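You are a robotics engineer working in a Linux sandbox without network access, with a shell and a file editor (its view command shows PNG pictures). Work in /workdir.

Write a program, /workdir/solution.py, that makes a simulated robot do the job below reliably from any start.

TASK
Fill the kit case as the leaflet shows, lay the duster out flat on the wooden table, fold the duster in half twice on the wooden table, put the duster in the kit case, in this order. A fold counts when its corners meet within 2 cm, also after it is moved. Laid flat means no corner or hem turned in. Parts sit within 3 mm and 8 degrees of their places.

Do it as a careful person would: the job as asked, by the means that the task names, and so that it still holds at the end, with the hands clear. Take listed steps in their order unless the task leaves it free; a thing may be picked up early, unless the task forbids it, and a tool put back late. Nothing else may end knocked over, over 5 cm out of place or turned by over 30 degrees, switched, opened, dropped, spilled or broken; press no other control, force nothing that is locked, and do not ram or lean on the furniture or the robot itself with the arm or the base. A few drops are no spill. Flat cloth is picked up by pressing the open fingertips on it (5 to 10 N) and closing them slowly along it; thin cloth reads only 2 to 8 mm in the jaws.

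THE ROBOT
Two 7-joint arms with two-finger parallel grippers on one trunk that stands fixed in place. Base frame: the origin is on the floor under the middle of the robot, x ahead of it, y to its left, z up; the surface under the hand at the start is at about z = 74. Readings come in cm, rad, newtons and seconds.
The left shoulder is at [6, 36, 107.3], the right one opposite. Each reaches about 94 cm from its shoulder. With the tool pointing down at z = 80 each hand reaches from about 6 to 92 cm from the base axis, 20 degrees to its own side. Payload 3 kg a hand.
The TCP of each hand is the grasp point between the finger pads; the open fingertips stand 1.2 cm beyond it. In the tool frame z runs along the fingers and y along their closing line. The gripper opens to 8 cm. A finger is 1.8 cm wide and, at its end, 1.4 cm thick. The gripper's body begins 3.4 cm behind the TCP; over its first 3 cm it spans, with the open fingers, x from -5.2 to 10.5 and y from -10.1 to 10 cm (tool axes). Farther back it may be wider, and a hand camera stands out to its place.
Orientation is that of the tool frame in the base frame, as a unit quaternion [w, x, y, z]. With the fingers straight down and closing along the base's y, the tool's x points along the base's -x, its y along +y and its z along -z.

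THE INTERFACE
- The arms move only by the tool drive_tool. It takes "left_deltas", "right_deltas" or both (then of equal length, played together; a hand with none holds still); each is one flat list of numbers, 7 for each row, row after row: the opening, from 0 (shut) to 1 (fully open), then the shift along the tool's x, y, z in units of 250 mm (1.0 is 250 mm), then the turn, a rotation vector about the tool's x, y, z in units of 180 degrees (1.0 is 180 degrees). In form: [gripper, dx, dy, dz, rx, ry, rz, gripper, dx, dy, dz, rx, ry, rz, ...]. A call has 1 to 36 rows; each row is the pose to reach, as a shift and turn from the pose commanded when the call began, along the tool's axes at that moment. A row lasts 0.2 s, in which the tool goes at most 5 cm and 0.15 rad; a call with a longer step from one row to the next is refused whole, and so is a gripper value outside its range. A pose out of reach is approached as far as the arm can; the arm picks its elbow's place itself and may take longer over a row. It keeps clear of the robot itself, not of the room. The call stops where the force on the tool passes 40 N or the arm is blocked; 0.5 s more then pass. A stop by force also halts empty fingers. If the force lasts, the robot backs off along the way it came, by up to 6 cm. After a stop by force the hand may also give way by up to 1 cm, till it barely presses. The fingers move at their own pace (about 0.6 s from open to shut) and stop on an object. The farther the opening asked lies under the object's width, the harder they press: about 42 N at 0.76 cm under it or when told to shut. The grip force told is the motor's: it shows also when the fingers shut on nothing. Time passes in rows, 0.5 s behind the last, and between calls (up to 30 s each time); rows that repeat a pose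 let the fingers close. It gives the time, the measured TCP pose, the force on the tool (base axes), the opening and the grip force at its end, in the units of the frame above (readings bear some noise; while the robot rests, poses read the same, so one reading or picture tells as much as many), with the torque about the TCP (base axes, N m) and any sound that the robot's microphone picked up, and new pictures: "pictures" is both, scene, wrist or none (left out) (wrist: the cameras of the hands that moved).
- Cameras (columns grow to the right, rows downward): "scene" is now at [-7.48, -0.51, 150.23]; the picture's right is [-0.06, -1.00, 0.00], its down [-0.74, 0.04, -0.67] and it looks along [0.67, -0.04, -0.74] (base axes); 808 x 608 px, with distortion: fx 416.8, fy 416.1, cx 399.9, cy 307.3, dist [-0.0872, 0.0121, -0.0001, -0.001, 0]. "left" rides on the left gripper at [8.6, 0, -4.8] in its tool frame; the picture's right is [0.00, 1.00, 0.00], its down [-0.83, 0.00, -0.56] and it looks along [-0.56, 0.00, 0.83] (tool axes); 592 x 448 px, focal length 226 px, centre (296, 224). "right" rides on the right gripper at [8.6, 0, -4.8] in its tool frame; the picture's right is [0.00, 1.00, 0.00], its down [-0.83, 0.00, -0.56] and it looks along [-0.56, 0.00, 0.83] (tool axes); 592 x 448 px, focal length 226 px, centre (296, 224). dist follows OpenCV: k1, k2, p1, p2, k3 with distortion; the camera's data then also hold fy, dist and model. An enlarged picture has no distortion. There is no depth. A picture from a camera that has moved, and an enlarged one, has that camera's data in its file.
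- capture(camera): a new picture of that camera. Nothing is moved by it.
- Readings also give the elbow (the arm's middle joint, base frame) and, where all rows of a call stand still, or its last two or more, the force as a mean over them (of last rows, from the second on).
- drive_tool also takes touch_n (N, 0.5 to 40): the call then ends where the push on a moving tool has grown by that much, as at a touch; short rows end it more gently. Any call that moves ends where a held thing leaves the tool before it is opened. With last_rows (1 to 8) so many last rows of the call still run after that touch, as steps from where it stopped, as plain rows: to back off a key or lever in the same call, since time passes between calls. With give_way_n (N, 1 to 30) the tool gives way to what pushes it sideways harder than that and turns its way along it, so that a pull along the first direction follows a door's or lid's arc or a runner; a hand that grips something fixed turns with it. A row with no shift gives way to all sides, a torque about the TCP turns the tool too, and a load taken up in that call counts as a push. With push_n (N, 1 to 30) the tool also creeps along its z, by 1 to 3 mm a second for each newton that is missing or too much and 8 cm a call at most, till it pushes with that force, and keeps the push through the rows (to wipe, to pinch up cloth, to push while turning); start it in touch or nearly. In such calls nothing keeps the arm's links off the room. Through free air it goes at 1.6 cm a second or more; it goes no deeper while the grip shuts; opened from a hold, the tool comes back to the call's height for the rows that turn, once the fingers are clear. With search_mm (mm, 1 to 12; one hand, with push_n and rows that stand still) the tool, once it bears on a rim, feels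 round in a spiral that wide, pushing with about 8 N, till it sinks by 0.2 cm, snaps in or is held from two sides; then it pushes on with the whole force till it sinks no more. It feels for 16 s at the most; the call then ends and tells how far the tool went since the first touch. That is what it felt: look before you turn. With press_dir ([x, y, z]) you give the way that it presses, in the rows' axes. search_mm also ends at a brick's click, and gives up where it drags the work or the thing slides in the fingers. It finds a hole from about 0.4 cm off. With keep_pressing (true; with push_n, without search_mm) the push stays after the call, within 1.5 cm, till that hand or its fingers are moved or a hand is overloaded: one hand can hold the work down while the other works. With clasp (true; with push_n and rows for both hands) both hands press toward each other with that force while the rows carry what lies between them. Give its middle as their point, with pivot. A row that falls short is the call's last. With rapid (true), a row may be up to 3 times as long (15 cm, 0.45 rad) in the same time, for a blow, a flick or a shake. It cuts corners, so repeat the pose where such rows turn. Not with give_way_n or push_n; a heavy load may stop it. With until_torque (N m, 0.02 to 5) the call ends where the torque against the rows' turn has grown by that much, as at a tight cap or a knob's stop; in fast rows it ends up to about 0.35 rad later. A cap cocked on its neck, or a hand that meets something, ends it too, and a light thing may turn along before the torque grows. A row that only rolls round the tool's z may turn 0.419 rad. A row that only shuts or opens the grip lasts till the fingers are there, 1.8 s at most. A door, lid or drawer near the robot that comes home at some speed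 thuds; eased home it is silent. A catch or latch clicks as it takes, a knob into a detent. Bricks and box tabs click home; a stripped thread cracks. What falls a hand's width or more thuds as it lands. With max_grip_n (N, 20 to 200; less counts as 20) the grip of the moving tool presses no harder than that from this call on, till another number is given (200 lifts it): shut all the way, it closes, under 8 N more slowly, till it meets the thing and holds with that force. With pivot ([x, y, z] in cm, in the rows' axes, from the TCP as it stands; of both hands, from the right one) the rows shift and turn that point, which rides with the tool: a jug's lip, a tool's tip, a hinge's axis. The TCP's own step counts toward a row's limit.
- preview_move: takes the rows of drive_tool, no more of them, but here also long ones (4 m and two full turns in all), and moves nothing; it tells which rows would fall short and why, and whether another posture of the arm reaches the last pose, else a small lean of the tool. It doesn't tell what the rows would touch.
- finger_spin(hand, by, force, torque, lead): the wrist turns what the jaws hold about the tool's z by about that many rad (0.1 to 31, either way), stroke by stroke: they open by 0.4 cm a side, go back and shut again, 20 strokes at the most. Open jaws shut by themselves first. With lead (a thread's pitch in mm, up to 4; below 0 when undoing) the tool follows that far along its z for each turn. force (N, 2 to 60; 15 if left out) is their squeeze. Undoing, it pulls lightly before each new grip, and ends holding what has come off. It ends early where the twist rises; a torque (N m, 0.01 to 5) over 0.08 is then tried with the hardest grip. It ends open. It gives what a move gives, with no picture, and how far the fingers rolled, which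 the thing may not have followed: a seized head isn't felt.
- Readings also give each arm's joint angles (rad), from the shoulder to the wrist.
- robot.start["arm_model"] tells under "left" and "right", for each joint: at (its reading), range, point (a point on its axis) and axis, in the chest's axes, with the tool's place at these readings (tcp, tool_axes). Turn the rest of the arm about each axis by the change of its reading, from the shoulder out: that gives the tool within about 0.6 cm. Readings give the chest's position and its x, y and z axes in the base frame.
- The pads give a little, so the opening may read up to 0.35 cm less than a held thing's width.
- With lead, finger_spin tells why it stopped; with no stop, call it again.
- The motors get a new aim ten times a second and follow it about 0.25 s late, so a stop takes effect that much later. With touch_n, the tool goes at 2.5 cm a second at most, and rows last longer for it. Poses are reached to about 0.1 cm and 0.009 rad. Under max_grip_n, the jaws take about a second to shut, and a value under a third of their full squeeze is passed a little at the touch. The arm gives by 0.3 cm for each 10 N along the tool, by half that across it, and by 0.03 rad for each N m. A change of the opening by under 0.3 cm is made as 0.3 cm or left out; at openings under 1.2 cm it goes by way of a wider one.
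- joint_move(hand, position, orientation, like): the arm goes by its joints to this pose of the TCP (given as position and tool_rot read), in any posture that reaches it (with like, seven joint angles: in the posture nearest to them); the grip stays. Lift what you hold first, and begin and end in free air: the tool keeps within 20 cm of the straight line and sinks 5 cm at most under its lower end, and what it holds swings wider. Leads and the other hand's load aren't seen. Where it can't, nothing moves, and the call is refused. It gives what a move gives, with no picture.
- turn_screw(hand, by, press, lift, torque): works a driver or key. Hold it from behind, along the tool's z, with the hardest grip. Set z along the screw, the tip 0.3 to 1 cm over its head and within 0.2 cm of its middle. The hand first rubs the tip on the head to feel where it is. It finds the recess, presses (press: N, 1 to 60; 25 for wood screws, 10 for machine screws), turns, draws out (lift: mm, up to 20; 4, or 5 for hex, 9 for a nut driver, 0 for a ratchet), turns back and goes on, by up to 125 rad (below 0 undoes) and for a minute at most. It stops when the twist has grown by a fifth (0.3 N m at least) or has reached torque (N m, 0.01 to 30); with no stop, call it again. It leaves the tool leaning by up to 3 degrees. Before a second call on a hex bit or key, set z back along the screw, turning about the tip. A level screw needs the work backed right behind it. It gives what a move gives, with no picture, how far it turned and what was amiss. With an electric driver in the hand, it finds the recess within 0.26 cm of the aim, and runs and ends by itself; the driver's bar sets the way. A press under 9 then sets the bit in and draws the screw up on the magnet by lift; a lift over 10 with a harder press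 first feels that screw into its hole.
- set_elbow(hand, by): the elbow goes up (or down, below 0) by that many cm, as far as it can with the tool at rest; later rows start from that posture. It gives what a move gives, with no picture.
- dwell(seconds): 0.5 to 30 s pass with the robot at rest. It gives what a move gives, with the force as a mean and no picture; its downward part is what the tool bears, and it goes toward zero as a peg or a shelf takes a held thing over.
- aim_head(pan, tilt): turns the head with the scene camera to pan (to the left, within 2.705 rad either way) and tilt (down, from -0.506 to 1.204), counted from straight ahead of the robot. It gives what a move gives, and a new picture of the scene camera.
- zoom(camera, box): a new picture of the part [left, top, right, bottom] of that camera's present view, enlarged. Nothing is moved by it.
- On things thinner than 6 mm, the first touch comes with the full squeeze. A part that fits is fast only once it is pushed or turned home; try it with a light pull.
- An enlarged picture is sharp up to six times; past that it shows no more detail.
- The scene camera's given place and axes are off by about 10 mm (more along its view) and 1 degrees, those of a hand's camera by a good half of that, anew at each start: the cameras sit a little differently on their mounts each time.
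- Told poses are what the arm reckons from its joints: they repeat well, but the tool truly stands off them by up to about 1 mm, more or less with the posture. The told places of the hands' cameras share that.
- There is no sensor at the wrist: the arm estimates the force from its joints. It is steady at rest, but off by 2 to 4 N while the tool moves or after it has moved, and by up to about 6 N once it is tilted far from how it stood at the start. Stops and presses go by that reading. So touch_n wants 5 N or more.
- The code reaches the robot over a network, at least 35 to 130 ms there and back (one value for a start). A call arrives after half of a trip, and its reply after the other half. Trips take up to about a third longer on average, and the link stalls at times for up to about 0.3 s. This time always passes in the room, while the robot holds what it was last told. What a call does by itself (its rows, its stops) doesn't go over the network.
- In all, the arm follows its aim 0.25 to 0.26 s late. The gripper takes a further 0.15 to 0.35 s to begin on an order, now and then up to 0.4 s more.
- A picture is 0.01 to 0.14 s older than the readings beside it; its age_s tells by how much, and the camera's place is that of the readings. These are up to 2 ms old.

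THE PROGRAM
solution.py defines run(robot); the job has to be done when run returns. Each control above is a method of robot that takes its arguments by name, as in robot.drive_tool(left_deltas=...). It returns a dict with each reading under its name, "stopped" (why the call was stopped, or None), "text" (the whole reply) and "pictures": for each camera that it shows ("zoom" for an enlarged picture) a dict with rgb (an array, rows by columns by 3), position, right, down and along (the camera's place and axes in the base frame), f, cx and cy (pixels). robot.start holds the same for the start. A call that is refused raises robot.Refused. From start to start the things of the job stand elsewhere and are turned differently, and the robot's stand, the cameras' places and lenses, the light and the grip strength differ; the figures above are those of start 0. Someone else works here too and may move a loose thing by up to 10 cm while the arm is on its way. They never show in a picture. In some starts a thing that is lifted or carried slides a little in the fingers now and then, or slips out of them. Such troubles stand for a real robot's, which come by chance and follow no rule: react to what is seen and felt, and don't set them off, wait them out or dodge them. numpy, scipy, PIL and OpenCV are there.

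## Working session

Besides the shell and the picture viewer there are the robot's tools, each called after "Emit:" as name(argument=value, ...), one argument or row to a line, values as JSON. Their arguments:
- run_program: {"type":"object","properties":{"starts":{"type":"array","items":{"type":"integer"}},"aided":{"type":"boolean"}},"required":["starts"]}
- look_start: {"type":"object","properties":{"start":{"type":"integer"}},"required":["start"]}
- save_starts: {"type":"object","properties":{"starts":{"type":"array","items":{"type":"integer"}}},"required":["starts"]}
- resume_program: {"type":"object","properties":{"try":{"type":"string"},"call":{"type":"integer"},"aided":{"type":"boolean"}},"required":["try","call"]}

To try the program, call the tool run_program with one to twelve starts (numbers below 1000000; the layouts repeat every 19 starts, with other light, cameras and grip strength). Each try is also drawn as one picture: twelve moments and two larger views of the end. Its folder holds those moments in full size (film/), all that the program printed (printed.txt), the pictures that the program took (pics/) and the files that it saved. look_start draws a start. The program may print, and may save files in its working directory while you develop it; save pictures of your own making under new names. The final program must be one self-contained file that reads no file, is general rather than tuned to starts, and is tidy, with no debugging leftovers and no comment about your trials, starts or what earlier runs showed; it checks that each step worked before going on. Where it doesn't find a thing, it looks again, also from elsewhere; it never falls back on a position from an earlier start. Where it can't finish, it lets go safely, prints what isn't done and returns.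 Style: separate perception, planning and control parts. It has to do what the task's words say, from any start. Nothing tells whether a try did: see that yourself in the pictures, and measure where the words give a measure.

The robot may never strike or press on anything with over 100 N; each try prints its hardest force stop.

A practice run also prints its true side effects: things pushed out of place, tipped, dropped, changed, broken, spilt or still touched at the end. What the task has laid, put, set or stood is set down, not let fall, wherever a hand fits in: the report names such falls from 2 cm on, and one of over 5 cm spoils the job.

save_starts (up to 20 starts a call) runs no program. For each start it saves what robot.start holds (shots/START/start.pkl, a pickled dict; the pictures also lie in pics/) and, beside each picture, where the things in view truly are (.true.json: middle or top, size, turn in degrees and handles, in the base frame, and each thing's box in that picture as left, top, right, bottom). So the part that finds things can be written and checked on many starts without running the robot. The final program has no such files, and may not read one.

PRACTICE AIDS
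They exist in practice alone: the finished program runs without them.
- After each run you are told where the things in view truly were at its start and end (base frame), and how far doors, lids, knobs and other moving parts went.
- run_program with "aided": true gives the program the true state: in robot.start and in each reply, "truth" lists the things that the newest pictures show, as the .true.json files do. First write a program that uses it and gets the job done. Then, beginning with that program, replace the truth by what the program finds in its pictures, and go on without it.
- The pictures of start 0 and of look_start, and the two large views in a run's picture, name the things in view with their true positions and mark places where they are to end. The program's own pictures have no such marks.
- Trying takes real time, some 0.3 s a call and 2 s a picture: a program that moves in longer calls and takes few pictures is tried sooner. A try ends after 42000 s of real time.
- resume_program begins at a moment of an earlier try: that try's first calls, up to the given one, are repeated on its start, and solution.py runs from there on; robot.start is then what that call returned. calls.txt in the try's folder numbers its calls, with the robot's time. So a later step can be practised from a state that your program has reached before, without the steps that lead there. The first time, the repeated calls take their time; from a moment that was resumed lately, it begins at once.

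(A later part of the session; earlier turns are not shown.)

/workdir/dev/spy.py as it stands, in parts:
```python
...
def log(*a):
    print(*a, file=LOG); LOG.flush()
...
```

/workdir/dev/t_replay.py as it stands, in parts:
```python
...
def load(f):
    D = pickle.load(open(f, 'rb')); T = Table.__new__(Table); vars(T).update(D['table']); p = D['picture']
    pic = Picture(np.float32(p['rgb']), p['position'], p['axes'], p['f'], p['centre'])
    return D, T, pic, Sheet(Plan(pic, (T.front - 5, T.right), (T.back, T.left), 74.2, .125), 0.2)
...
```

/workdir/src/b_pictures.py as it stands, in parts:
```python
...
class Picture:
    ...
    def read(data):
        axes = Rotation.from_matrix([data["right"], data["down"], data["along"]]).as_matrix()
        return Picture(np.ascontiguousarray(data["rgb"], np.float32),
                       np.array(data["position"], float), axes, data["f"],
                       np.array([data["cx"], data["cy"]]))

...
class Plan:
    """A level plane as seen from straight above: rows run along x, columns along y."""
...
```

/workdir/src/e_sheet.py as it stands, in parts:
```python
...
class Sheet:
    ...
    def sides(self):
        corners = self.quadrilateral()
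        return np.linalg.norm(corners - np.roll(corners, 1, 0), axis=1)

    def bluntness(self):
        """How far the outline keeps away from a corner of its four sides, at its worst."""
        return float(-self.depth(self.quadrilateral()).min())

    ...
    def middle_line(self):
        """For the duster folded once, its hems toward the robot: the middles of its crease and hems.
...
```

```bash
cd /workdir && cat dev/spy.py dev/brief.py dev/t_replay.py; grep -v '^ *hems' runs/066_start8/log.txt | cut -c1-200 | sed -n 1,40p
```

```text
# ---------------------------------------------------------------- development harness
import pickle, os, traceback
LOG = open('log.txt', 'a')
def log(*a):
    print(*a, file=LOG); LOG.flush()
np.set_printoptions(precision=2, suppress=True, linewidth=220)
TRUTH = {}
class Spy:
    def __init__(s, robot):
        s.robot = robot; s.start = robot.start; s.Refused = robot.Refused; s.n = 0; s.time = 0; s.note(robot.start)
    def note(s, rep):
        for t in rep.get('truth') or []:
            TRUTH[t['name'] + ('_top' if 'top' in t else '')] = t
    def __getattr__(s, name):
        def call(**k):
            try: rep = getattr(s.robot, name)(**k)
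            except s.Refused as e: log('   REFUSED', name, str(e)[:200]); raise
            s.n += 1; s.note(rep); s.time = rep.get('time', s.time)
            if name == 'preview_move' and 'fall short' in rep['text']: log('   PREVIEW', rep['text'][:260].replace('\n', ' '))
            if name == 'drive_tool':
                H = [h for h in HANDS if h + '_deltas' in k]
                opt = {a: b for a, b in k.items() if not a.endswith('_deltas') and a != 'pictures'}
                extra = [l for l in rep['text'].split('\n') if 'short' in l or 'heard' in l or 'sound' in l or 'search' in l or 'first touch' in l]
                log(f"   #{s.n} t={rep['time']} r{len(k[H[0] + '_deltas']) // 7}", opt or '', ' | '.join(
                    f"{h[0]} {np.array(rep[h + '_position'])} a={Pose.read(rep, h).angles.round().astype(int)} F={np.array(rep[h + '_ft_force']).round().astype(int)} w={rep[h + '_gripper_width']} e={aside(rep, h)}" for h in H),
                    ('STOP ' + rep['stopped'][8:110]) if rep['stopped'] else '', *[e[:200] for e in extra])
            elif name in ('set_elbow', 'joint_move'): log(f"   #{s.n} t={rep['time']} {name}", k['hand'], aside(rep, k['hand']), rep['stopped'] or '')
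            return rep
        return call
def aside(rep, h):
    n = perp(unit((Pose.read(rep, h).place([0, 0, -20.7]) - SHOULDER[h])[:2])); return round(float((rep[h + '_elbow'] - SHOULDER[h])[:2] @ n))

COUNT = [0]
def show_sheet(work, sheet, plan, tag):
    t = TRUTH.get('duster'); COUNT[0] += 1
    im = np.clip(plan.rgb[..., ::-1], 0, 255).astype(np.uint8)[::-1, ::-1].copy()
    def px(p): return (int(im.shape[1] - 1 - (p[1] - plan.low[1]) / plan.cell), int(im.shape[0] - 1 - (p[0] - plan.low[0]) / plan.cell))
    if sheet.found:
        for tip in sheet.tips: cv2.circle(im, px(tip.place), 4, (0, 255, 0) if tip.crisp else (0, 255, 255), -1)
    if t:
        for k, p in enumerate(t['own_corners']):
            cv2.circle(im, px(p), 4, (0, 0, 255), 1); cv2.putText(im, str(k), px(p), 0, .5, (0, 0, 255), 1)
    c = px((work.table.front + 21, sheet.middle[1] if sheet.found else work.planner.lane)); R = int(26 / plan.cell)
    work.shown = (im, px, c, R, f'top_{COUNT[0]:02d}_{tag}.jpg'); mark(work)
    log('LOOK', COUNT[0], tag, 't', work.arms.readings['time'], 'call', work.arms.robot.n, 'area', round(sheet.area), 'short', sheet.found and round(sheet.shortfall(), 1), t and (t['own_corners'], t['lies_open'], t['top_z']))
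def mark(work, *poses):
    im, px, c, R, name = work.shown
    for p in poses: cv2.line(im, px(p.place([0, -2, 0])), px(p.place([0, 2, 0])), (0, 255, 0), 2)
    cv2.imwrite(name, cv2.getRectSubPix(im, (2 * R, 2 * R), (float(c[0]), float(c[1]))))
def keep(name, thing):
    pickle.dump(thing, open(name + '.pkl', 'wb'))
def raw(p): return dict(rgb=np.clip(p.rgb, 0, 255).astype(np.uint8), position=p.position, axes=p.axes, f=p.f, centre=p.centre)
import sys,glob,re
run=sys.argv[1]
for d in sorted(glob.glob(f'runs/{run}_*'),key=lambda d:int(d.split('start')[1].split('_')[0])):
    if len(sys.argv)>2 and d.split('start')[1] not in sys.argv[2:]: continue
    out=[]
    for l in open(d+'/log.txt'):
        if l.startswith('LOOK'):
            m=re.search(r'LOOK (\d+) .* area (\d+) short (\S+)',l); out.append(f"[{m[1]}:{m[2]}"+(f"/{m[3]}" if int(m[2])>950 else '')+"]")
        elif l.startswith('STAGE'): break
        elif l.startswith('PINCH'):
            w=re.findall(r"'(l|r)\w+': ([\d.]+)",l); out.append(l.split()[1][:2]+l.split()[1][4:5].strip('abcdefghijklmnopqrstuvwxyz')+':'+','.join(a+b.lstrip('0') for a,b in w))
        elif l.startswith('FOLDED'): out.append('{'+re.sub(r'\s+',' ',l[7:].strip()).split('[[')[0]+'}')
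        elif l.startswith('SMOOTH'): out.append('sm')
        elif l.startswith('CARRYFAIL'): out.append('CF')
        elif l.startswith('NOPINCH'): out.append('NP')
        elif l.startswith('   PREVIEW'): out.append('pv')
        elif l.startswith('   REFUSED'): out.append('REF')
        elif l.startswith('Traceback'): out.append('CRASH')
        elif 'joint_move' in l: out.append('jm')
        elif 'STOP' in l and 'touch_n' not in l: out.append('!'+l.split('STOP')[1].split(':')[1][:30].strip()+'!')
    print(d.split('start')[1],' '.join(o for o in out if o))
import pickle, glob, time, sys
exec(''.join(open(f).read() for f in sorted(glob.glob('src/*.py'))))
np.set_printoptions(precision=1, suppress=True, linewidth=200)
def load(f):
    D = pickle.load(open(f, 'rb')); T = Table.__new__(Table); vars(T).update(D['table']); p = D['picture']
    pic = Picture(np.float32(p['rgb']), p['position'], p['axes'], p['f'], p['centre'])
    return D, T, pic, Sheet(Plan(pic, (T.front - 5, T.right), (T.back, T.left), 74.2, .125), 0.2)
if __name__ == '__main__':
  for f in sorted(glob.glob('runs/008_start[035]/look0[3-6].pkl')):
    D, T, pic, s = load(f); H = hems(s); t0 = time.time(); out = None
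    if H:
        _, a, b = H[0]
        ch = {h: [pinch_choices(h, s, T, fixtures(T), t, bearing(b.place - a.place)) for t in (a, b)] for h in HANDS}
        pp = pair_pinches(ch, np.array([T.front + 18, 5]))
        out = pp and [(p.shut.position[:2], p.pose.angles[:2]) for p in pp.values()] + [round(arms_gap(pp['left'].shut, pp['right'].shut), 1)]
    print(f[9:], round(s.area), round(shortfall(s), 1), out, round(time.time() - t0, 1))
   #2 t=2.5 r9  l [ 34.    41.93 112.02] a=[0 0 0] F=[0 0 0] w=8.0 e=8 | r [ 39.99 -34.06 113.99] a=[0 0 0] F=[ 1  0 -1] w=8.0 e=2 
   #5 t=5.6 r7  l [ 46.73  16.27 115.92] a=[0 6 0] F=[ 0  0 -1] w=8.0 e=-1 | r [ 49.72 -25.8  112.01] a=[ 0 10  0] F=[ 0 -1  0] w=8.0 e=1 
   #10 t=8.2 r7  l [ 34.08  42.03 111.9 ] a=[0 0 0] F=[-1  1 -1] w=8.0 e=8 
   #11 t=9.9 r5  r [ 57.07 -26.94  93.94] a=[ 0 10  0] F=[ 2  0 -1] w=8.0 e=-1 
   #14 t=13.5 r10  r [ 54.96 -30.85 100.01] a=[70 10  0] F=[ 1  1 -1] w=8.0 e=0 
   #17 t=18.6 r21  r [ 55.05 -25.85  99.95] a=[-80  10   0] F=[2 0 0] w=8.0 e=0 
   #21 t=22.0 r12  r [ 27.97 -41.83 113.97] a=[0 0 0] F=[2 0 0] w=8.0 e=-8 
   #22 t=25.7 r12  l [ 49.15  -8.83 104.16] a=[-30   0   0] F=[ 0  0 -1] w=8.0 e=2 
   #25 t=29.1 r9  l [ 52.98  -4.89 107.97] a=[-90   0   0] F=[ 0  1 -1] w=8.0 e=2 
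   #28 t=31.3 r7  l [ 55.02  -4.95 104.01] a=[-140    0    0] F=[1 0 1] w=8.0 e=3 
SURVEY 31.3
   #32 t=37.3 r21  l [ 44.76  29.38 115.85] a=[ 0 20  0] F=[-2  1 -1] w=8.0 e=-1 | r [ 34.1  -25.01 110.06] a=[0 0 0] F=[ 0 -1  0] w=8.0 e=4 
LOOK 1 x t 37.3 call 34 area 244 short 12.9 ([[57.2, 21.5, 74.1], [50.8, 31.9, 74.1], [62.4, 22.9, 78.6], [67.3, 16.1, 74.1]], 0.23, 79.8)
   #36 t=39.6 r5  r [ 27.96 -41.98 113.93] a=[0 0 0] F=[ 1  1 -1] w=8.0 e=-9 
   #38 t=42.1 r8  l [54.29 30.34 84.06] a=[-21   0   0] F=[-1  1 -1] w=7.49 e=1 
   #39 t=43.1 r2  l [54.25 30.16 78.4 ] a=[-22   0   0] F=[-1  0  1] w=7.49 e=1 
   #40 t=44.1 r2  l [54.26 30.28 75.9 ] a=[-22   0   0] F=[ 0 -1  0] w=7.49 e=2 
   #41 t=52.7 r11 {'push_n': 7.0, 'press_dir': [0.001122783703024757, 0.005896115488611039, 0.999981987427224], 'max_grip_n': 30} l [54.36 30.23 75.52] a=[-21  -1  -1] F=[0 1 7] w=0.58 e=2 
   #42 t=53.5 r1 {'max_grip_n': 200} l [54.23 30.26 75.68] a=[-21  -1   0] F=[ 2  0 -2] w=0.54 e=2 
PINCH drag 0.0 {'left': 0.54} [(7.5, 7.0, [-22, 0, 0], 14, 0.25)]
   #43 t=55.1 r5  l [54.25 30.18 92.03] a=[-22   0   0] F=[ 0  2 -2] w=0.54 e=0 
   #44 t=58.7 r15  l [ 46.24  -8.28 122.79] a=[-50   1   0] F=[-1  0  0] w=0.54 e=2 
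   #45 t=64.7 r27  l [46.4  36.7  76.19] a=[-50   3  -4] F=[-2 -1 -2] w=0.54 e=1 
   #46 t=71.0 r3  l [46.4  36.75 76.19] a=[-50   3  -5] F=[-1  0 -2] w=4.03 e=1 
   #47 t=72.2 r3  l [46.42 36.76 82.  ] a=[-50   3  -5] F=[ 1  1 -2] w=4.03 e=1 
   #48 t=73.2 r2  l [46.39 36.75 88.05] a=[-50   3  -5] F=[ 1  0 -2] w=4.03 e=0 
   #50 t=75.9 r9  l [ 45.05  18.63 115.95] a=[ 0 20  0] F=[ 0  1 -1] w=8.0 e=-2 | r [ 34.16 -25.03 110.  ] a=[0 0 0] F=[-1  0  0] w=8.0 e=4 
LOOK 2 drag t 75.9 call 52 area 404 short 11.9 ([[50.4, 24.0, 74.1], [44.9, 40.3, 74.1], [48.6, 16.3, 74.1], [46.8, 2.4, 74.1]], 0.38, 78.4)
   #54 t=79.7 r11  l [46.97 37.21 83.92] a=[-50  12   0] F=[-1  0  0] w=7.49 e=1 | r [52.5   7.63 84.23] a=[-25   0   0] F=[ 0 -1 -1] w=4.99 e=-6 
   #55 t=80.7 r2  l [47.13 37.26 78.7 ] a=[-50  12   0] F=[-2  1  1] w=7.49 e=3 | r [52.52  7.68 78.44] a=[-25   0   0] F=[1 0 1] w=4.99 e=-6 
   #56 t=81.9 r3  l [46.99 37.18 75.95] a=[-50  12   0] F=[0 1 1] w=7.49 e=3 | r [52.42  7.53 75.84] a=[-25   0   0] F=[1 0 0] w=4.99 e=-6 
   #57 t=92.1 r11 {'push_n': 7.0, 'press_dir': [-0.10269221824513323, 0.0011430897347582721, 0.989497859481884], 'max_grip_n': 30} l [46.97 37.24 75.6 ] a=[-50  12   0] F=[1 1 7] w=0.45 e=3 | r [52.53
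   #58 t=93.4 r1 {'max_grip_n': 200} l [46.89 37.21 75.93] a=[-50  12   0] F=[0 1 0] w=0.45 e=3 | r [52.49  7.49 75.62] a=[-25   0   0] F=[1 1 0] w=0.29 e=-6 
PINCH toward 0.0 {'left': 0.45, 'right': 0.29} [(7.5, 7.0, [-50, 12, 0], 21, 0.394), (5.0, 7.0, [335, 0, 0], 31, 0.583)]
   #59 t=97.9 r16  l [ 52.48  21.09 109.98] a=[-60  12   0] F=[ 0  1 -1] w=0.45 e=-1 | r [ 52.15  -9.06 110.07] a=[-36   0   0] F=[ 0  1 -2] w=0.29 e=1 
   #60 t=100.1 r24 {'touch_n': 6} l [ 52.4   22.46 110.09] a=[-60  12   0] F=[ 0 -3 -1] w=0.45 e=-1 | r [ 52.21 -10.5  109.96] a=[-35   0   0] F=[ 2  5 -1] w=0.29 e=1 STOP in row 8 (right hand): the f
  AT hang [[52.3, 16.6, 94.4], [51.7, 25.7, 109.0], [53.0, 2.1, 92.0], [49.9, -10.0, 103.6]] [0.45, 0.29]
   #63 t=103.6 r12 {'rapid': True} l [ 52.4   22.43 109.98] a=[-60  12   0] F=[-1 -4  0] w=0.45 e=-1 | r [ 52.21 -10.54 109.95] a=[-35   0   0] F=[ 1  5 -1] w=0.29 e=1 
  AT shaken6 [[50.1, 16.4, 94.2], [51.8, 25.7, 108.9], [49.4, 2.1, 92.6], [50.2, -9.5, 103.6]] [0.45, 0.29]
   #66 t=111.6 r36  l [40.18 22.58 76.39] a=[-60   8  -6] F=[-1 -1  0] w=0.45 e=4 | r [40.32 -9.71 76.05] a=[-35   1  -4] F=[ 2  3 -1] w=0.29 e=-3 
```

```bash
cd /workdir && cat > dev/t_trans.py <<'EOF'
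import sys,glob,re,ast,numpy as np
rows=[]
for run in sys.argv[1:]:
  for d in sorted(glob.glob(f'runs/{run}_*')):
    last=None;pos={};act=None
    for l in open(d+'/log.txt'):
        if l.startswith('LOOK'):
            m=re.search(r'LOOK (\d+) (\S+) t (\S+) .* area (\d+) short (\S+) (\(.*\))',l)
            if not m: last=None; continue
            c,op,top=ast.literal_eval(m[6]); cur=dict(n=int(m[1]),tag=m[2],t=float(m[3]),area=int(m[4]),short=float(m[5]),c=np.array(c),open=op)
            if last and act and cur['tag'] in('toward','away') and len(act)==2:
                D={h:np.linalg.norm(last['c'][:,:2]-act[h][:2],axis=1) for h in act}
                k={h:D[h].argmin() for h in act}; adj=(k['l']-k['r'])%2==1
                rows.append((d[5:].replace('start',''),last['n'],cur['tag'],last['area'],max(D[h].min() for h in act),adj,cur['area'],cur['short'],cur['open'],cur['t']-last['t']))
            if last and cur['tag']=='smooth': rows.append((d[5:].replace('start',''),last['n'],'smooth',last['area'],0,True,cur['area'],cur['short'],cur['open'],cur['t']-last['t']))
            last=cur;act=None;pos={}
        elif 'push_n' in l or "'touch_n': 5" in l:
            for h,p in re.findall(r'\b([lr]) \[([^\]]*)\] a=',l): pos[h]=np.array(p.split(),float)
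        elif l.startswith('PINCH'): act=dict(pos)
for tag in('toward','away','smooth'):
  for name,f in(('true hem',lambda r:r[4]<3.6 and r[5]),('near hem',lambda r:3.6<=r[4]<6 and r[5]),('other',lambda r:r[4]>=6 or not r[5])):
    R=[r for r in rows if r[2]==tag and f(r)]
    if R: print(tag,name,len(R),'dt',round(np.median([r[9] for r in R])),' '.join(f"{r[3]}>{r[6]}" for r in sorted(R,key=lambda r:r[6])))
EOF
python dev/t_trans.py 065 066 054
```

```text
toward true hem 47 dt 45 274>286 397>313 271>369 440>474 513>478 327>522 630>683 683>687 483>690 599>702 537>726 784>795 537>803 869>820 850>863 375>881 933>881 820>907 791>910 517>910 717>911 883>912 933>921 844>921 1054>924 552>927 1106>939 962>942 955>942 675>945 917>948 912>955 857>962 485>977 1048>981 1051>982 1047>986 1046>987 1048>992 1051>996 1017>1003 702>1003 924>1010 652>1034 1099>1051 951>1056 736>1064
toward near hem 20 dt 43 483>185 370>332 375>349 261>365 332>375 289>423 479>434 480>462 488>478 702>714 792>721 759>747 507>757 832>766 910>829 372>844 939>880 569>882 1092>910 1094>977
toward other 70 dt 46 349>288 379>289 391>323 341>334 304>341 304>341 392>346 425>357 346>361 284>370 358>372 372>374 328>375 346>375 427>392 409>393 447>396 429>397 361>409 481>411 404>435 368>436 457>437 355>438 369>439 412>440 437>454 281>456 481>462 474>462 452>469 376>471 336>475 398>480 436>480 393>483 359>483 313>492 397>494 305>505 372>508 435>510 269>511 455>519 431>523 313>525 400>530 356>530 354>549 430>552 478>568 363>571 395>594 485>599 553>630 514>638 673>656 399>669 349>673 381>678 388>680 505>683 533>694 512>699 501>717 537>736 726>772 694>774 907>835 1049>890
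away true hem 55 dt 50 289>140 357>461 461>491 515>512 438>513 375>515 439>537 511>673 510>675 411>702 435>759 714>784 666>791 492>846 462>857 530>872 900>882 469>883 851>884 747>888 829>901 673>917 571>930 772>933 924>935 774>939 494>951 568>951 948>980 1107>989 508>1000 1070>1001 897>1007 1029>1017 887>1025 549>1028 955>1029 1028>1030 881>1031 1001>1031 1017>1033 721>1035 530>1046 678>1051 910>1051 669>1055 927>1056 638>1057 846>1062 942>1062 478>1065 475>1067 594>1067 680>1069 921>1082
away near hem 21 dt 46 803>211 910>237 471>470 491>507 525>569 396>666 766>779 690>792 456>832 888>844 519>850 757>851 795>869 409>887 951>924 890>925 945>955 942>993 921>1016 863>1030 523>1059
away other 8 dt 51 972>190 365>450 369>485 450>537 370>553 584>652 687>654 462>684
smooth true hem 70 dt 23 899>897 882>899 872>900 900>900 911>930 930>933 939>971 971>972 930>985 925>986 985>1001 986>1017 996>1029 987>1031 982>1032 981>1032 992>1035 986>1039 1039>1046 980>1047 1032>1047 1032>1048 1031>1048 882>1049 1030>1050 1050>1051 1047>1051 1029>1054 1035>1054 977>1060 1003>1062 1060>1070 977>1072 1001>1077 1016>1078 1046>1080 1062>1083 1031>1086 989>1089 1067>1092 1000>1092 1010>1092 1072>1092 1007>1092 1034>1093 1051>1094 1078>1094 1055>1095 1064>1095 1059>1097 1031>1097 1051>1098 1094>1099 1035>1099 1056>1100 1025>1100 1080>1100 1092>1102 1051>1102 1057>1102 1030>1103 1003>1105 1062>1105 1105>1106 1056>1106 1065>1106 1105>1107 1069>1107 1062>1109 1082>1112
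```

```bash
cd /workdir && cat dev/pick.py dev/mont.py; cat >> dev/t_trans.py <<'EOF'
import pickle; pickle.dump(rows,open('/tmp/trans.pkl','wb'))
EOF
python dev/t_trans.py 065 066 >/dev/null; python - <<'EOF'
import pickle,glob,subprocess
R=pickle.load(open('/tmp/trans.pkl','rb'))
F=[]
for r in R:
    if r[2]=='away' and r[4]<3.6 and r[5] and r[6]<960:
        run,st=r[0].split('_'); d=f'runs/{run}_start{st}'
        F+=[glob.glob(f'{d}/top_{r[1]:02d}_*')[0],glob.glob(f'{d}/top_{r[1]+1:02d}_*')[0]]
print(len(F)); subprocess.run(['python','dev/mont.py','v/a.png','8','240']+F[:48])
EOF
```

```text
import sys,glob,re,cv2,numpy as np
# pick.py RUN lo hi size cols [tagregex]: montage of the looks whose area lies between lo and hi
run,lo,hi,size,cols=sys.argv[1],*map(int,sys.argv[2:6]); tag=sys.argv[6] if len(sys.argv)>6 else '.'
ims=[]
for d in sorted(glob.glob(f'runs/{run}_*'),key=lambda d:int(d.split('start')[1])):
    for l in open(d+'/log.txt'):
        m=re.match(r'LOOK (\d+) (\w+) .* area (\d+) short (\S+)',l)
        if m and lo<=int(m[3])<=hi and re.search(tag,m[2]):
            im=cv2.resize(cv2.imread(f'{d}/top_{int(m[1]):02d}_{m[2]}.jpg'),(size,size),interpolation=cv2.INTER_AREA)
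            cv2.putText(im,f"{d.split('start')[1]}/{m[1]} {m[2]} {m[3]} {m[4]}",(3,size-5),0,.42,(255,255,255),1); ims.append(im)
while len(ims)%cols: ims.append(ims[0]*0)
cv2.imwrite('v/a.png',np.vstack([np.hstack(ims[k:k+cols]) for k in range(0,len(ims),cols)])); print(len(ims))
import sys, cv2, numpy as np
# usage: mont.py out cols width files...
out, cols, w = sys.argv[1], int(sys.argv[2]), int(sys.argv[3])
ims = []
for f in sys.argv[4:]:
    im = cv2.imread(f)
    h = int(w * .7568)
    s = min(w / im.shape[1], h / im.shape[0])
    im = cv2.resize(im, None, fx=s, fy=s, interpolation=cv2.INTER_AREA if s < 1 else cv2.INTER_CUBIC)
    c = np.zeros((h, w, 3), np.uint8); c[:im.shape[0], :im.shape[1]] = im[:h, :w]
    p = f.split('/')
    cv2.putText(c, (p[1] + ' ' if len(p) > 2 else '') + p[-1][:-4], (5, 15), 0, .5, (0, 255, 255), 1)
    ims.append(c)
while len(ims) % cols: ims.append(np.zeros_like(ims[0]))
cv2.imwrite(out, np.vstack([np.hstack(ims[k:k + cols]) for k in range(0, len(ims), cols)]))
42
```

View /workdir/v/a.png

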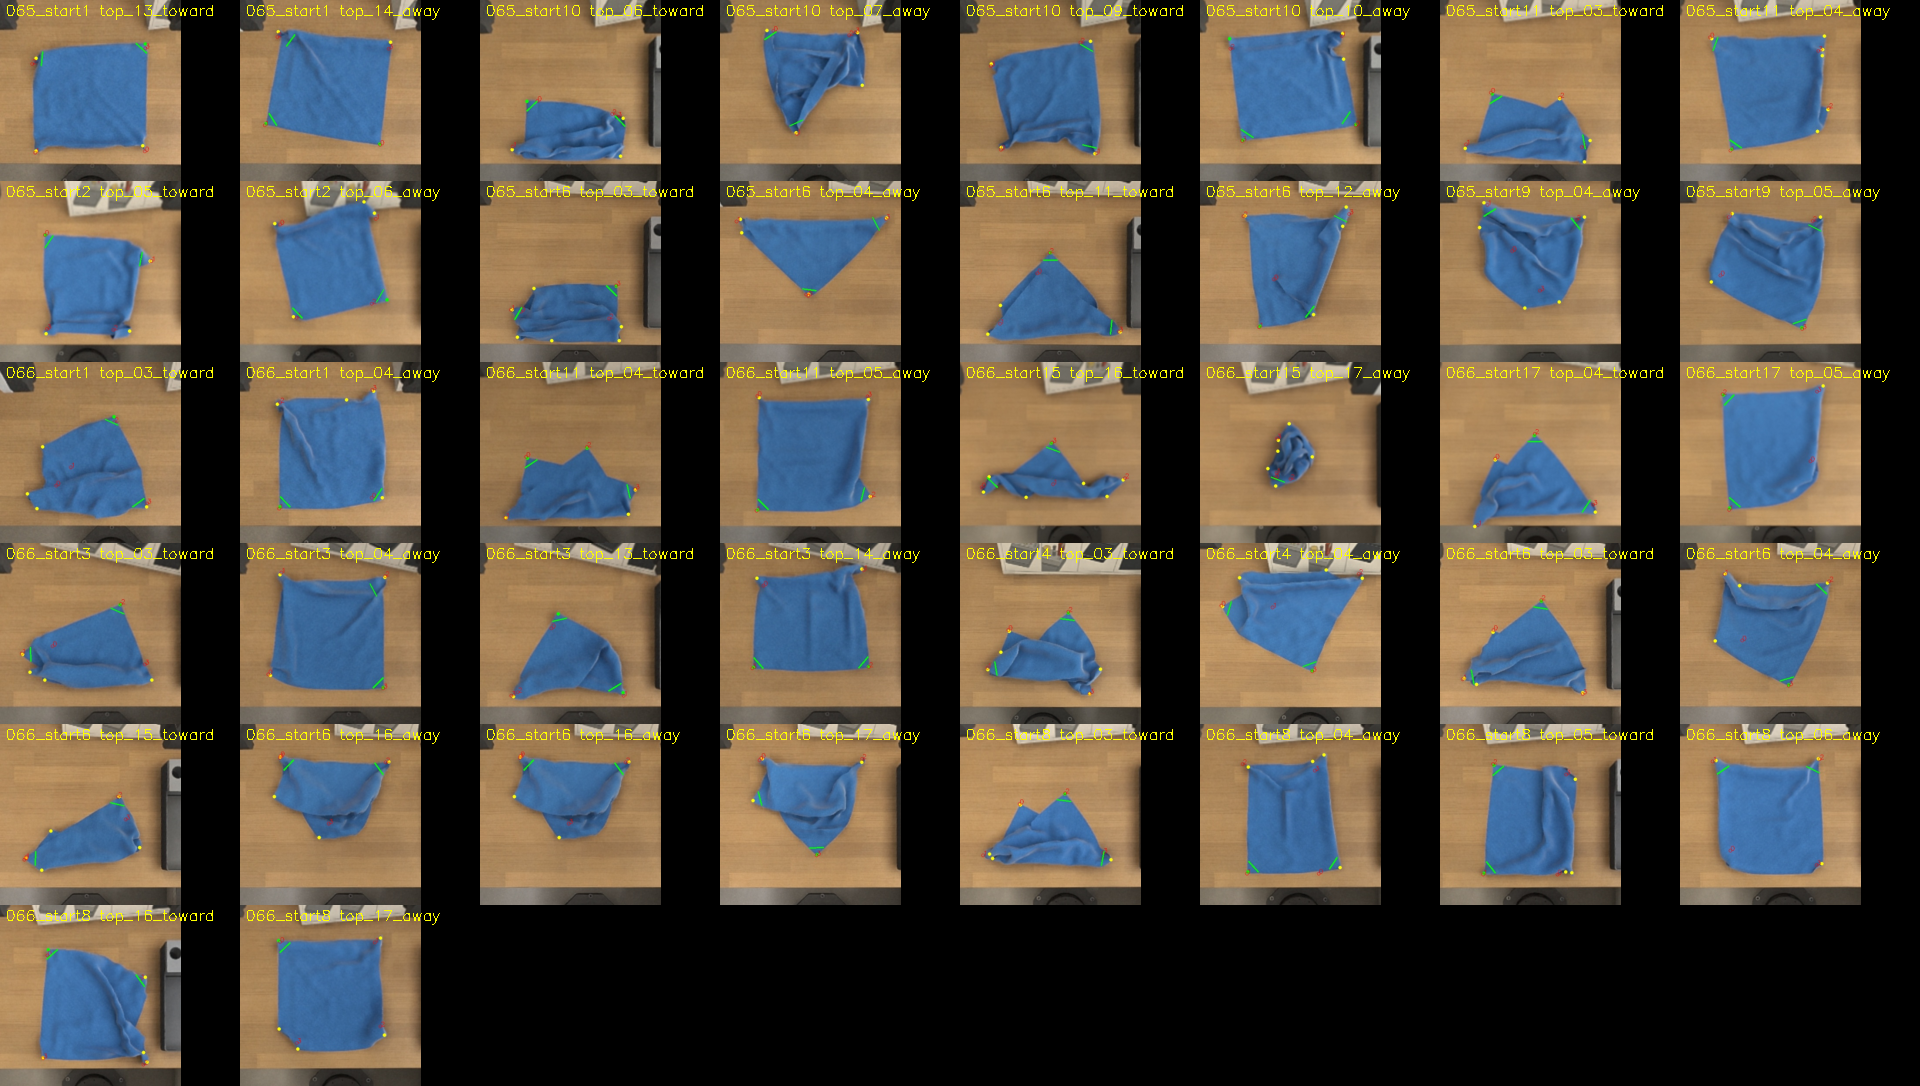

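```bash
cd /workdir && cat > dev/pairs.py <<'EOF'
import pickle,glob,sys,cv2,numpy as np
R=pickle.load(open('/tmp/trans.pkl','rb')); f=eval('lambda r:'+sys.argv[1]); S=int(sys.argv[2]); cols=int(sys.argv[3]); ims=[]
for r in R:
    if f(r):
        run,st=r[0].split('_'); d=f'runs/{run}_start{st}'
        for k in(0,1):
            im=cv2.resize(cv2.imread(glob.glob(f'{d}/top_{r[1]+k:02d}_*')[0]),(S,S),interpolation=cv2.INTER_AREA)
            cv2.putText(im,f"{r[0]}/{r[1]+k} {r[6] if k else r[3]}",(3,S-5),0,.42,(255,255,255),1); ims.append(im)
print(len(ims)); ims=ims[:cols*(1200//S)]
while len(ims)%cols: ims.append(ims[0]*0)
cv2.imwrite('v/a.png',np.vstack([np.hstack(ims[k:k+cols]) for k in range(0,len(ims),cols)]))
EOF
python dev/pairs.py "r[2]=='toward' and r[4]<3.6 and r[5] and r[3]>700" 230 8
```

```text
52
```

View /workdir/v/a.png

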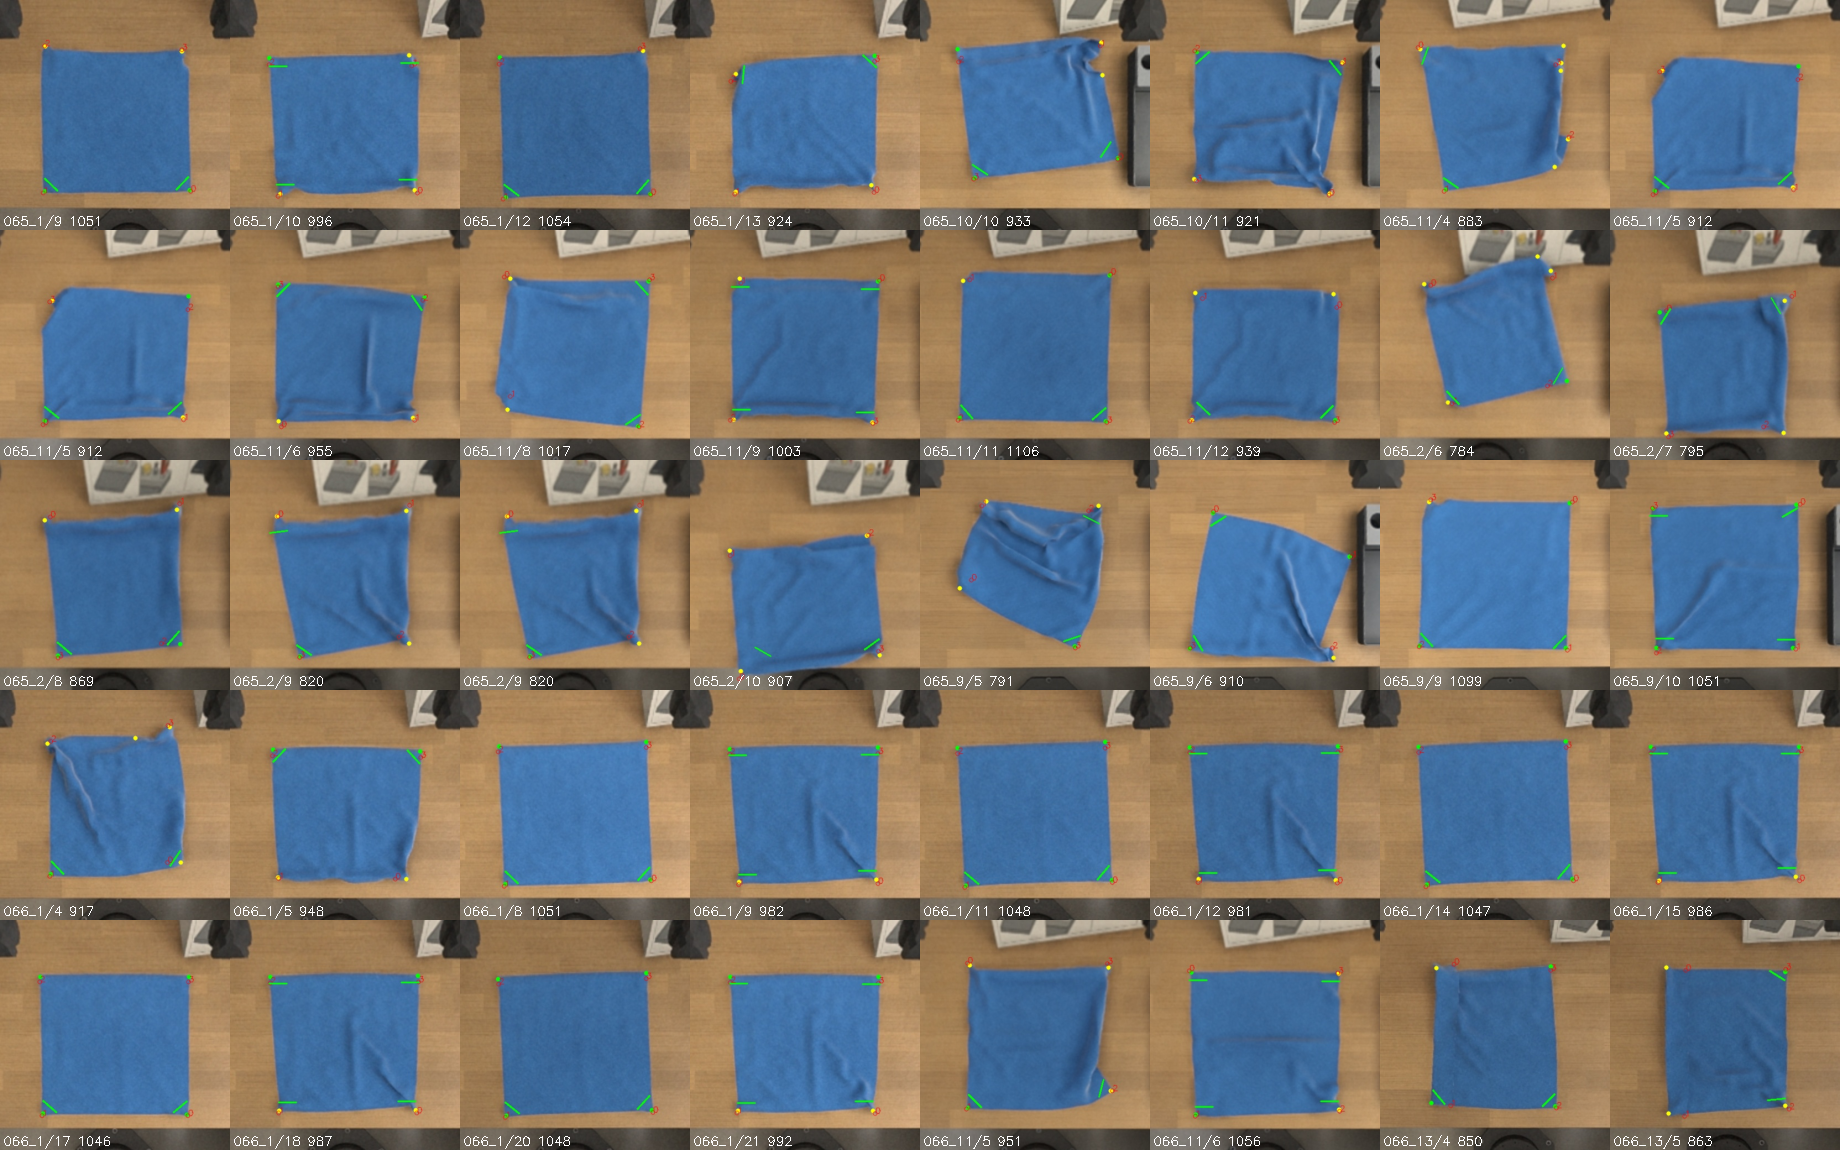

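```bash
cd /workdir && cat > dev/t_f1.py <<'EOF'
exec(open('dev/t_replay.py').read().split("if __name__")[0])
ims=[]
for run in sys.argv[1:]:
  for f in sorted(glob.glob(f'runs/{run}_*/look*.pkl')):
    D=pickle.load(open(f,'rb'))
    if D['tag']!='fold1': continue
    D,T,pic,s=load(f); c=np.array(D['truth']['own_corners']); d=np.linalg.norm(c[:,None]-c[None],axis=2)+np.eye(4)*99; m=d.min(1).max()
    print(f[5:-4].replace('start','').replace('look',''),'mis',round(m,1),'sides',s.sides(),'area',round(s.area),'blunt',round(s.bluntness(),1),'ok' if s.middle_line() else 'NO')
    if m>1.3:
        p=Plan(pic,s.middle-[12,19],s.middle+[12,19],74.4,.08); im=np.uint8(np.clip(p.rgb[::-1,::-1,::-1]*1.3,0,255)).copy()
        for q in c: cv2.circle(im,(int(im.shape[1]-1-(q[1]-p.low[1])/p.cell),int(im.shape[0]-1-(q[0]-p.low[0])/p.cell)),4,(0,0,255),1)
        cv2.putText(im,f"{f[5:-4]} {m:.1f}",(3,14),0,.5,(255,255,255),1); ims.append(im[:300,:475])
while len(ims)%4: ims.append(ims[0]*0)
cv2.imwrite('v/a.png',np.vstack([np.hstack(ims[k:k+4]) for k in range(0,len(ims),4)]))
EOF
python dev/t_f1.py 065 066
```

```text
065_0/05 mis 1.0 sides [16.3 33.1 16.5 33.1] area 550 blunt 0.4 ok
065_10/14 mis 1.2 sides [16.5 33.7 16.5 33.4] area 560 blunt 0.2 ok
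065_3/07 mis 4.2 sides [16.2 33.3 17.8 35.3] area 584 blunt 1.9 NO
065_3/11 mis 1.5 sides [15.8 33.4 16.6 33.6] area 549 blunt 0.6 ok
065_5/07 mis 1.5 sides [16.4 33.4 16.5 33.5] area 556 blunt 1.2 ok
065_7/06 mis 2.0 sides [16.5 33.5 16.2 33.9] area 557 blunt 0.7 ok
065_8/06 mis 1.6 sides [16.5 33.5 16.4 34. ] area 559 blunt 0.6 ok
065_9/12 mis 1.1 sides [16.1 33.  16.5 33.7] area 549 blunt 0.6 ok
066_11/08 mis 1.5 sides [16.5 33.5 16.6 33.5] area 561 blunt 0.5 ok
066_12/10 mis 1.4 sides [16.3 33.4 16.4 33.6] area 555 blunt 0.5 ok
066_12/16 mis 5.1 sides [16.3 33.2 17.9 35.5] area 583 blunt 2.4 NO
066_13/08 mis 1.6 sides [16.5 33.2 16.4 33.6] area 554 blunt 0.6 ok
066_13/18 mis 0.8 sides [16.4 33.1 16.4 33.5] area 552 blunt 0.3 ok
066_15/08 mis 1.0 sides [16.5 33.2 16.1 33.9] area 552 blunt 0.8 ok
066_17/11 mis 2.8 sides [16.3 33.7 16.4 33.5] area 555 blunt 0.5 ok
066_2/15 mis 5.9 sides [16.4 33.5 16.5 32.3] area 545 blunt 0.9 ok
066_3/08 mis 1.6 sides [16.6 33.5 16.5 33.5] area 560 blunt 0.4 ok
066_4/08 mis 1.0 sides [16.5 33.5 16.5 33.8] area 561 blunt 0.3 ok
066_5/06 mis 1.0 sides [16.5 33.5 16.5 33.4] area 559 blunt 0.3 ok
066_5/12 mis 1.3 sides [16.5 33.6 16.4 33.5] area 558 blunt 0.5 ok
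066_6/10 mis 0.8 sides [16.5 33.4 16.2 33.7] area 556 blunt 0.3 ok
```

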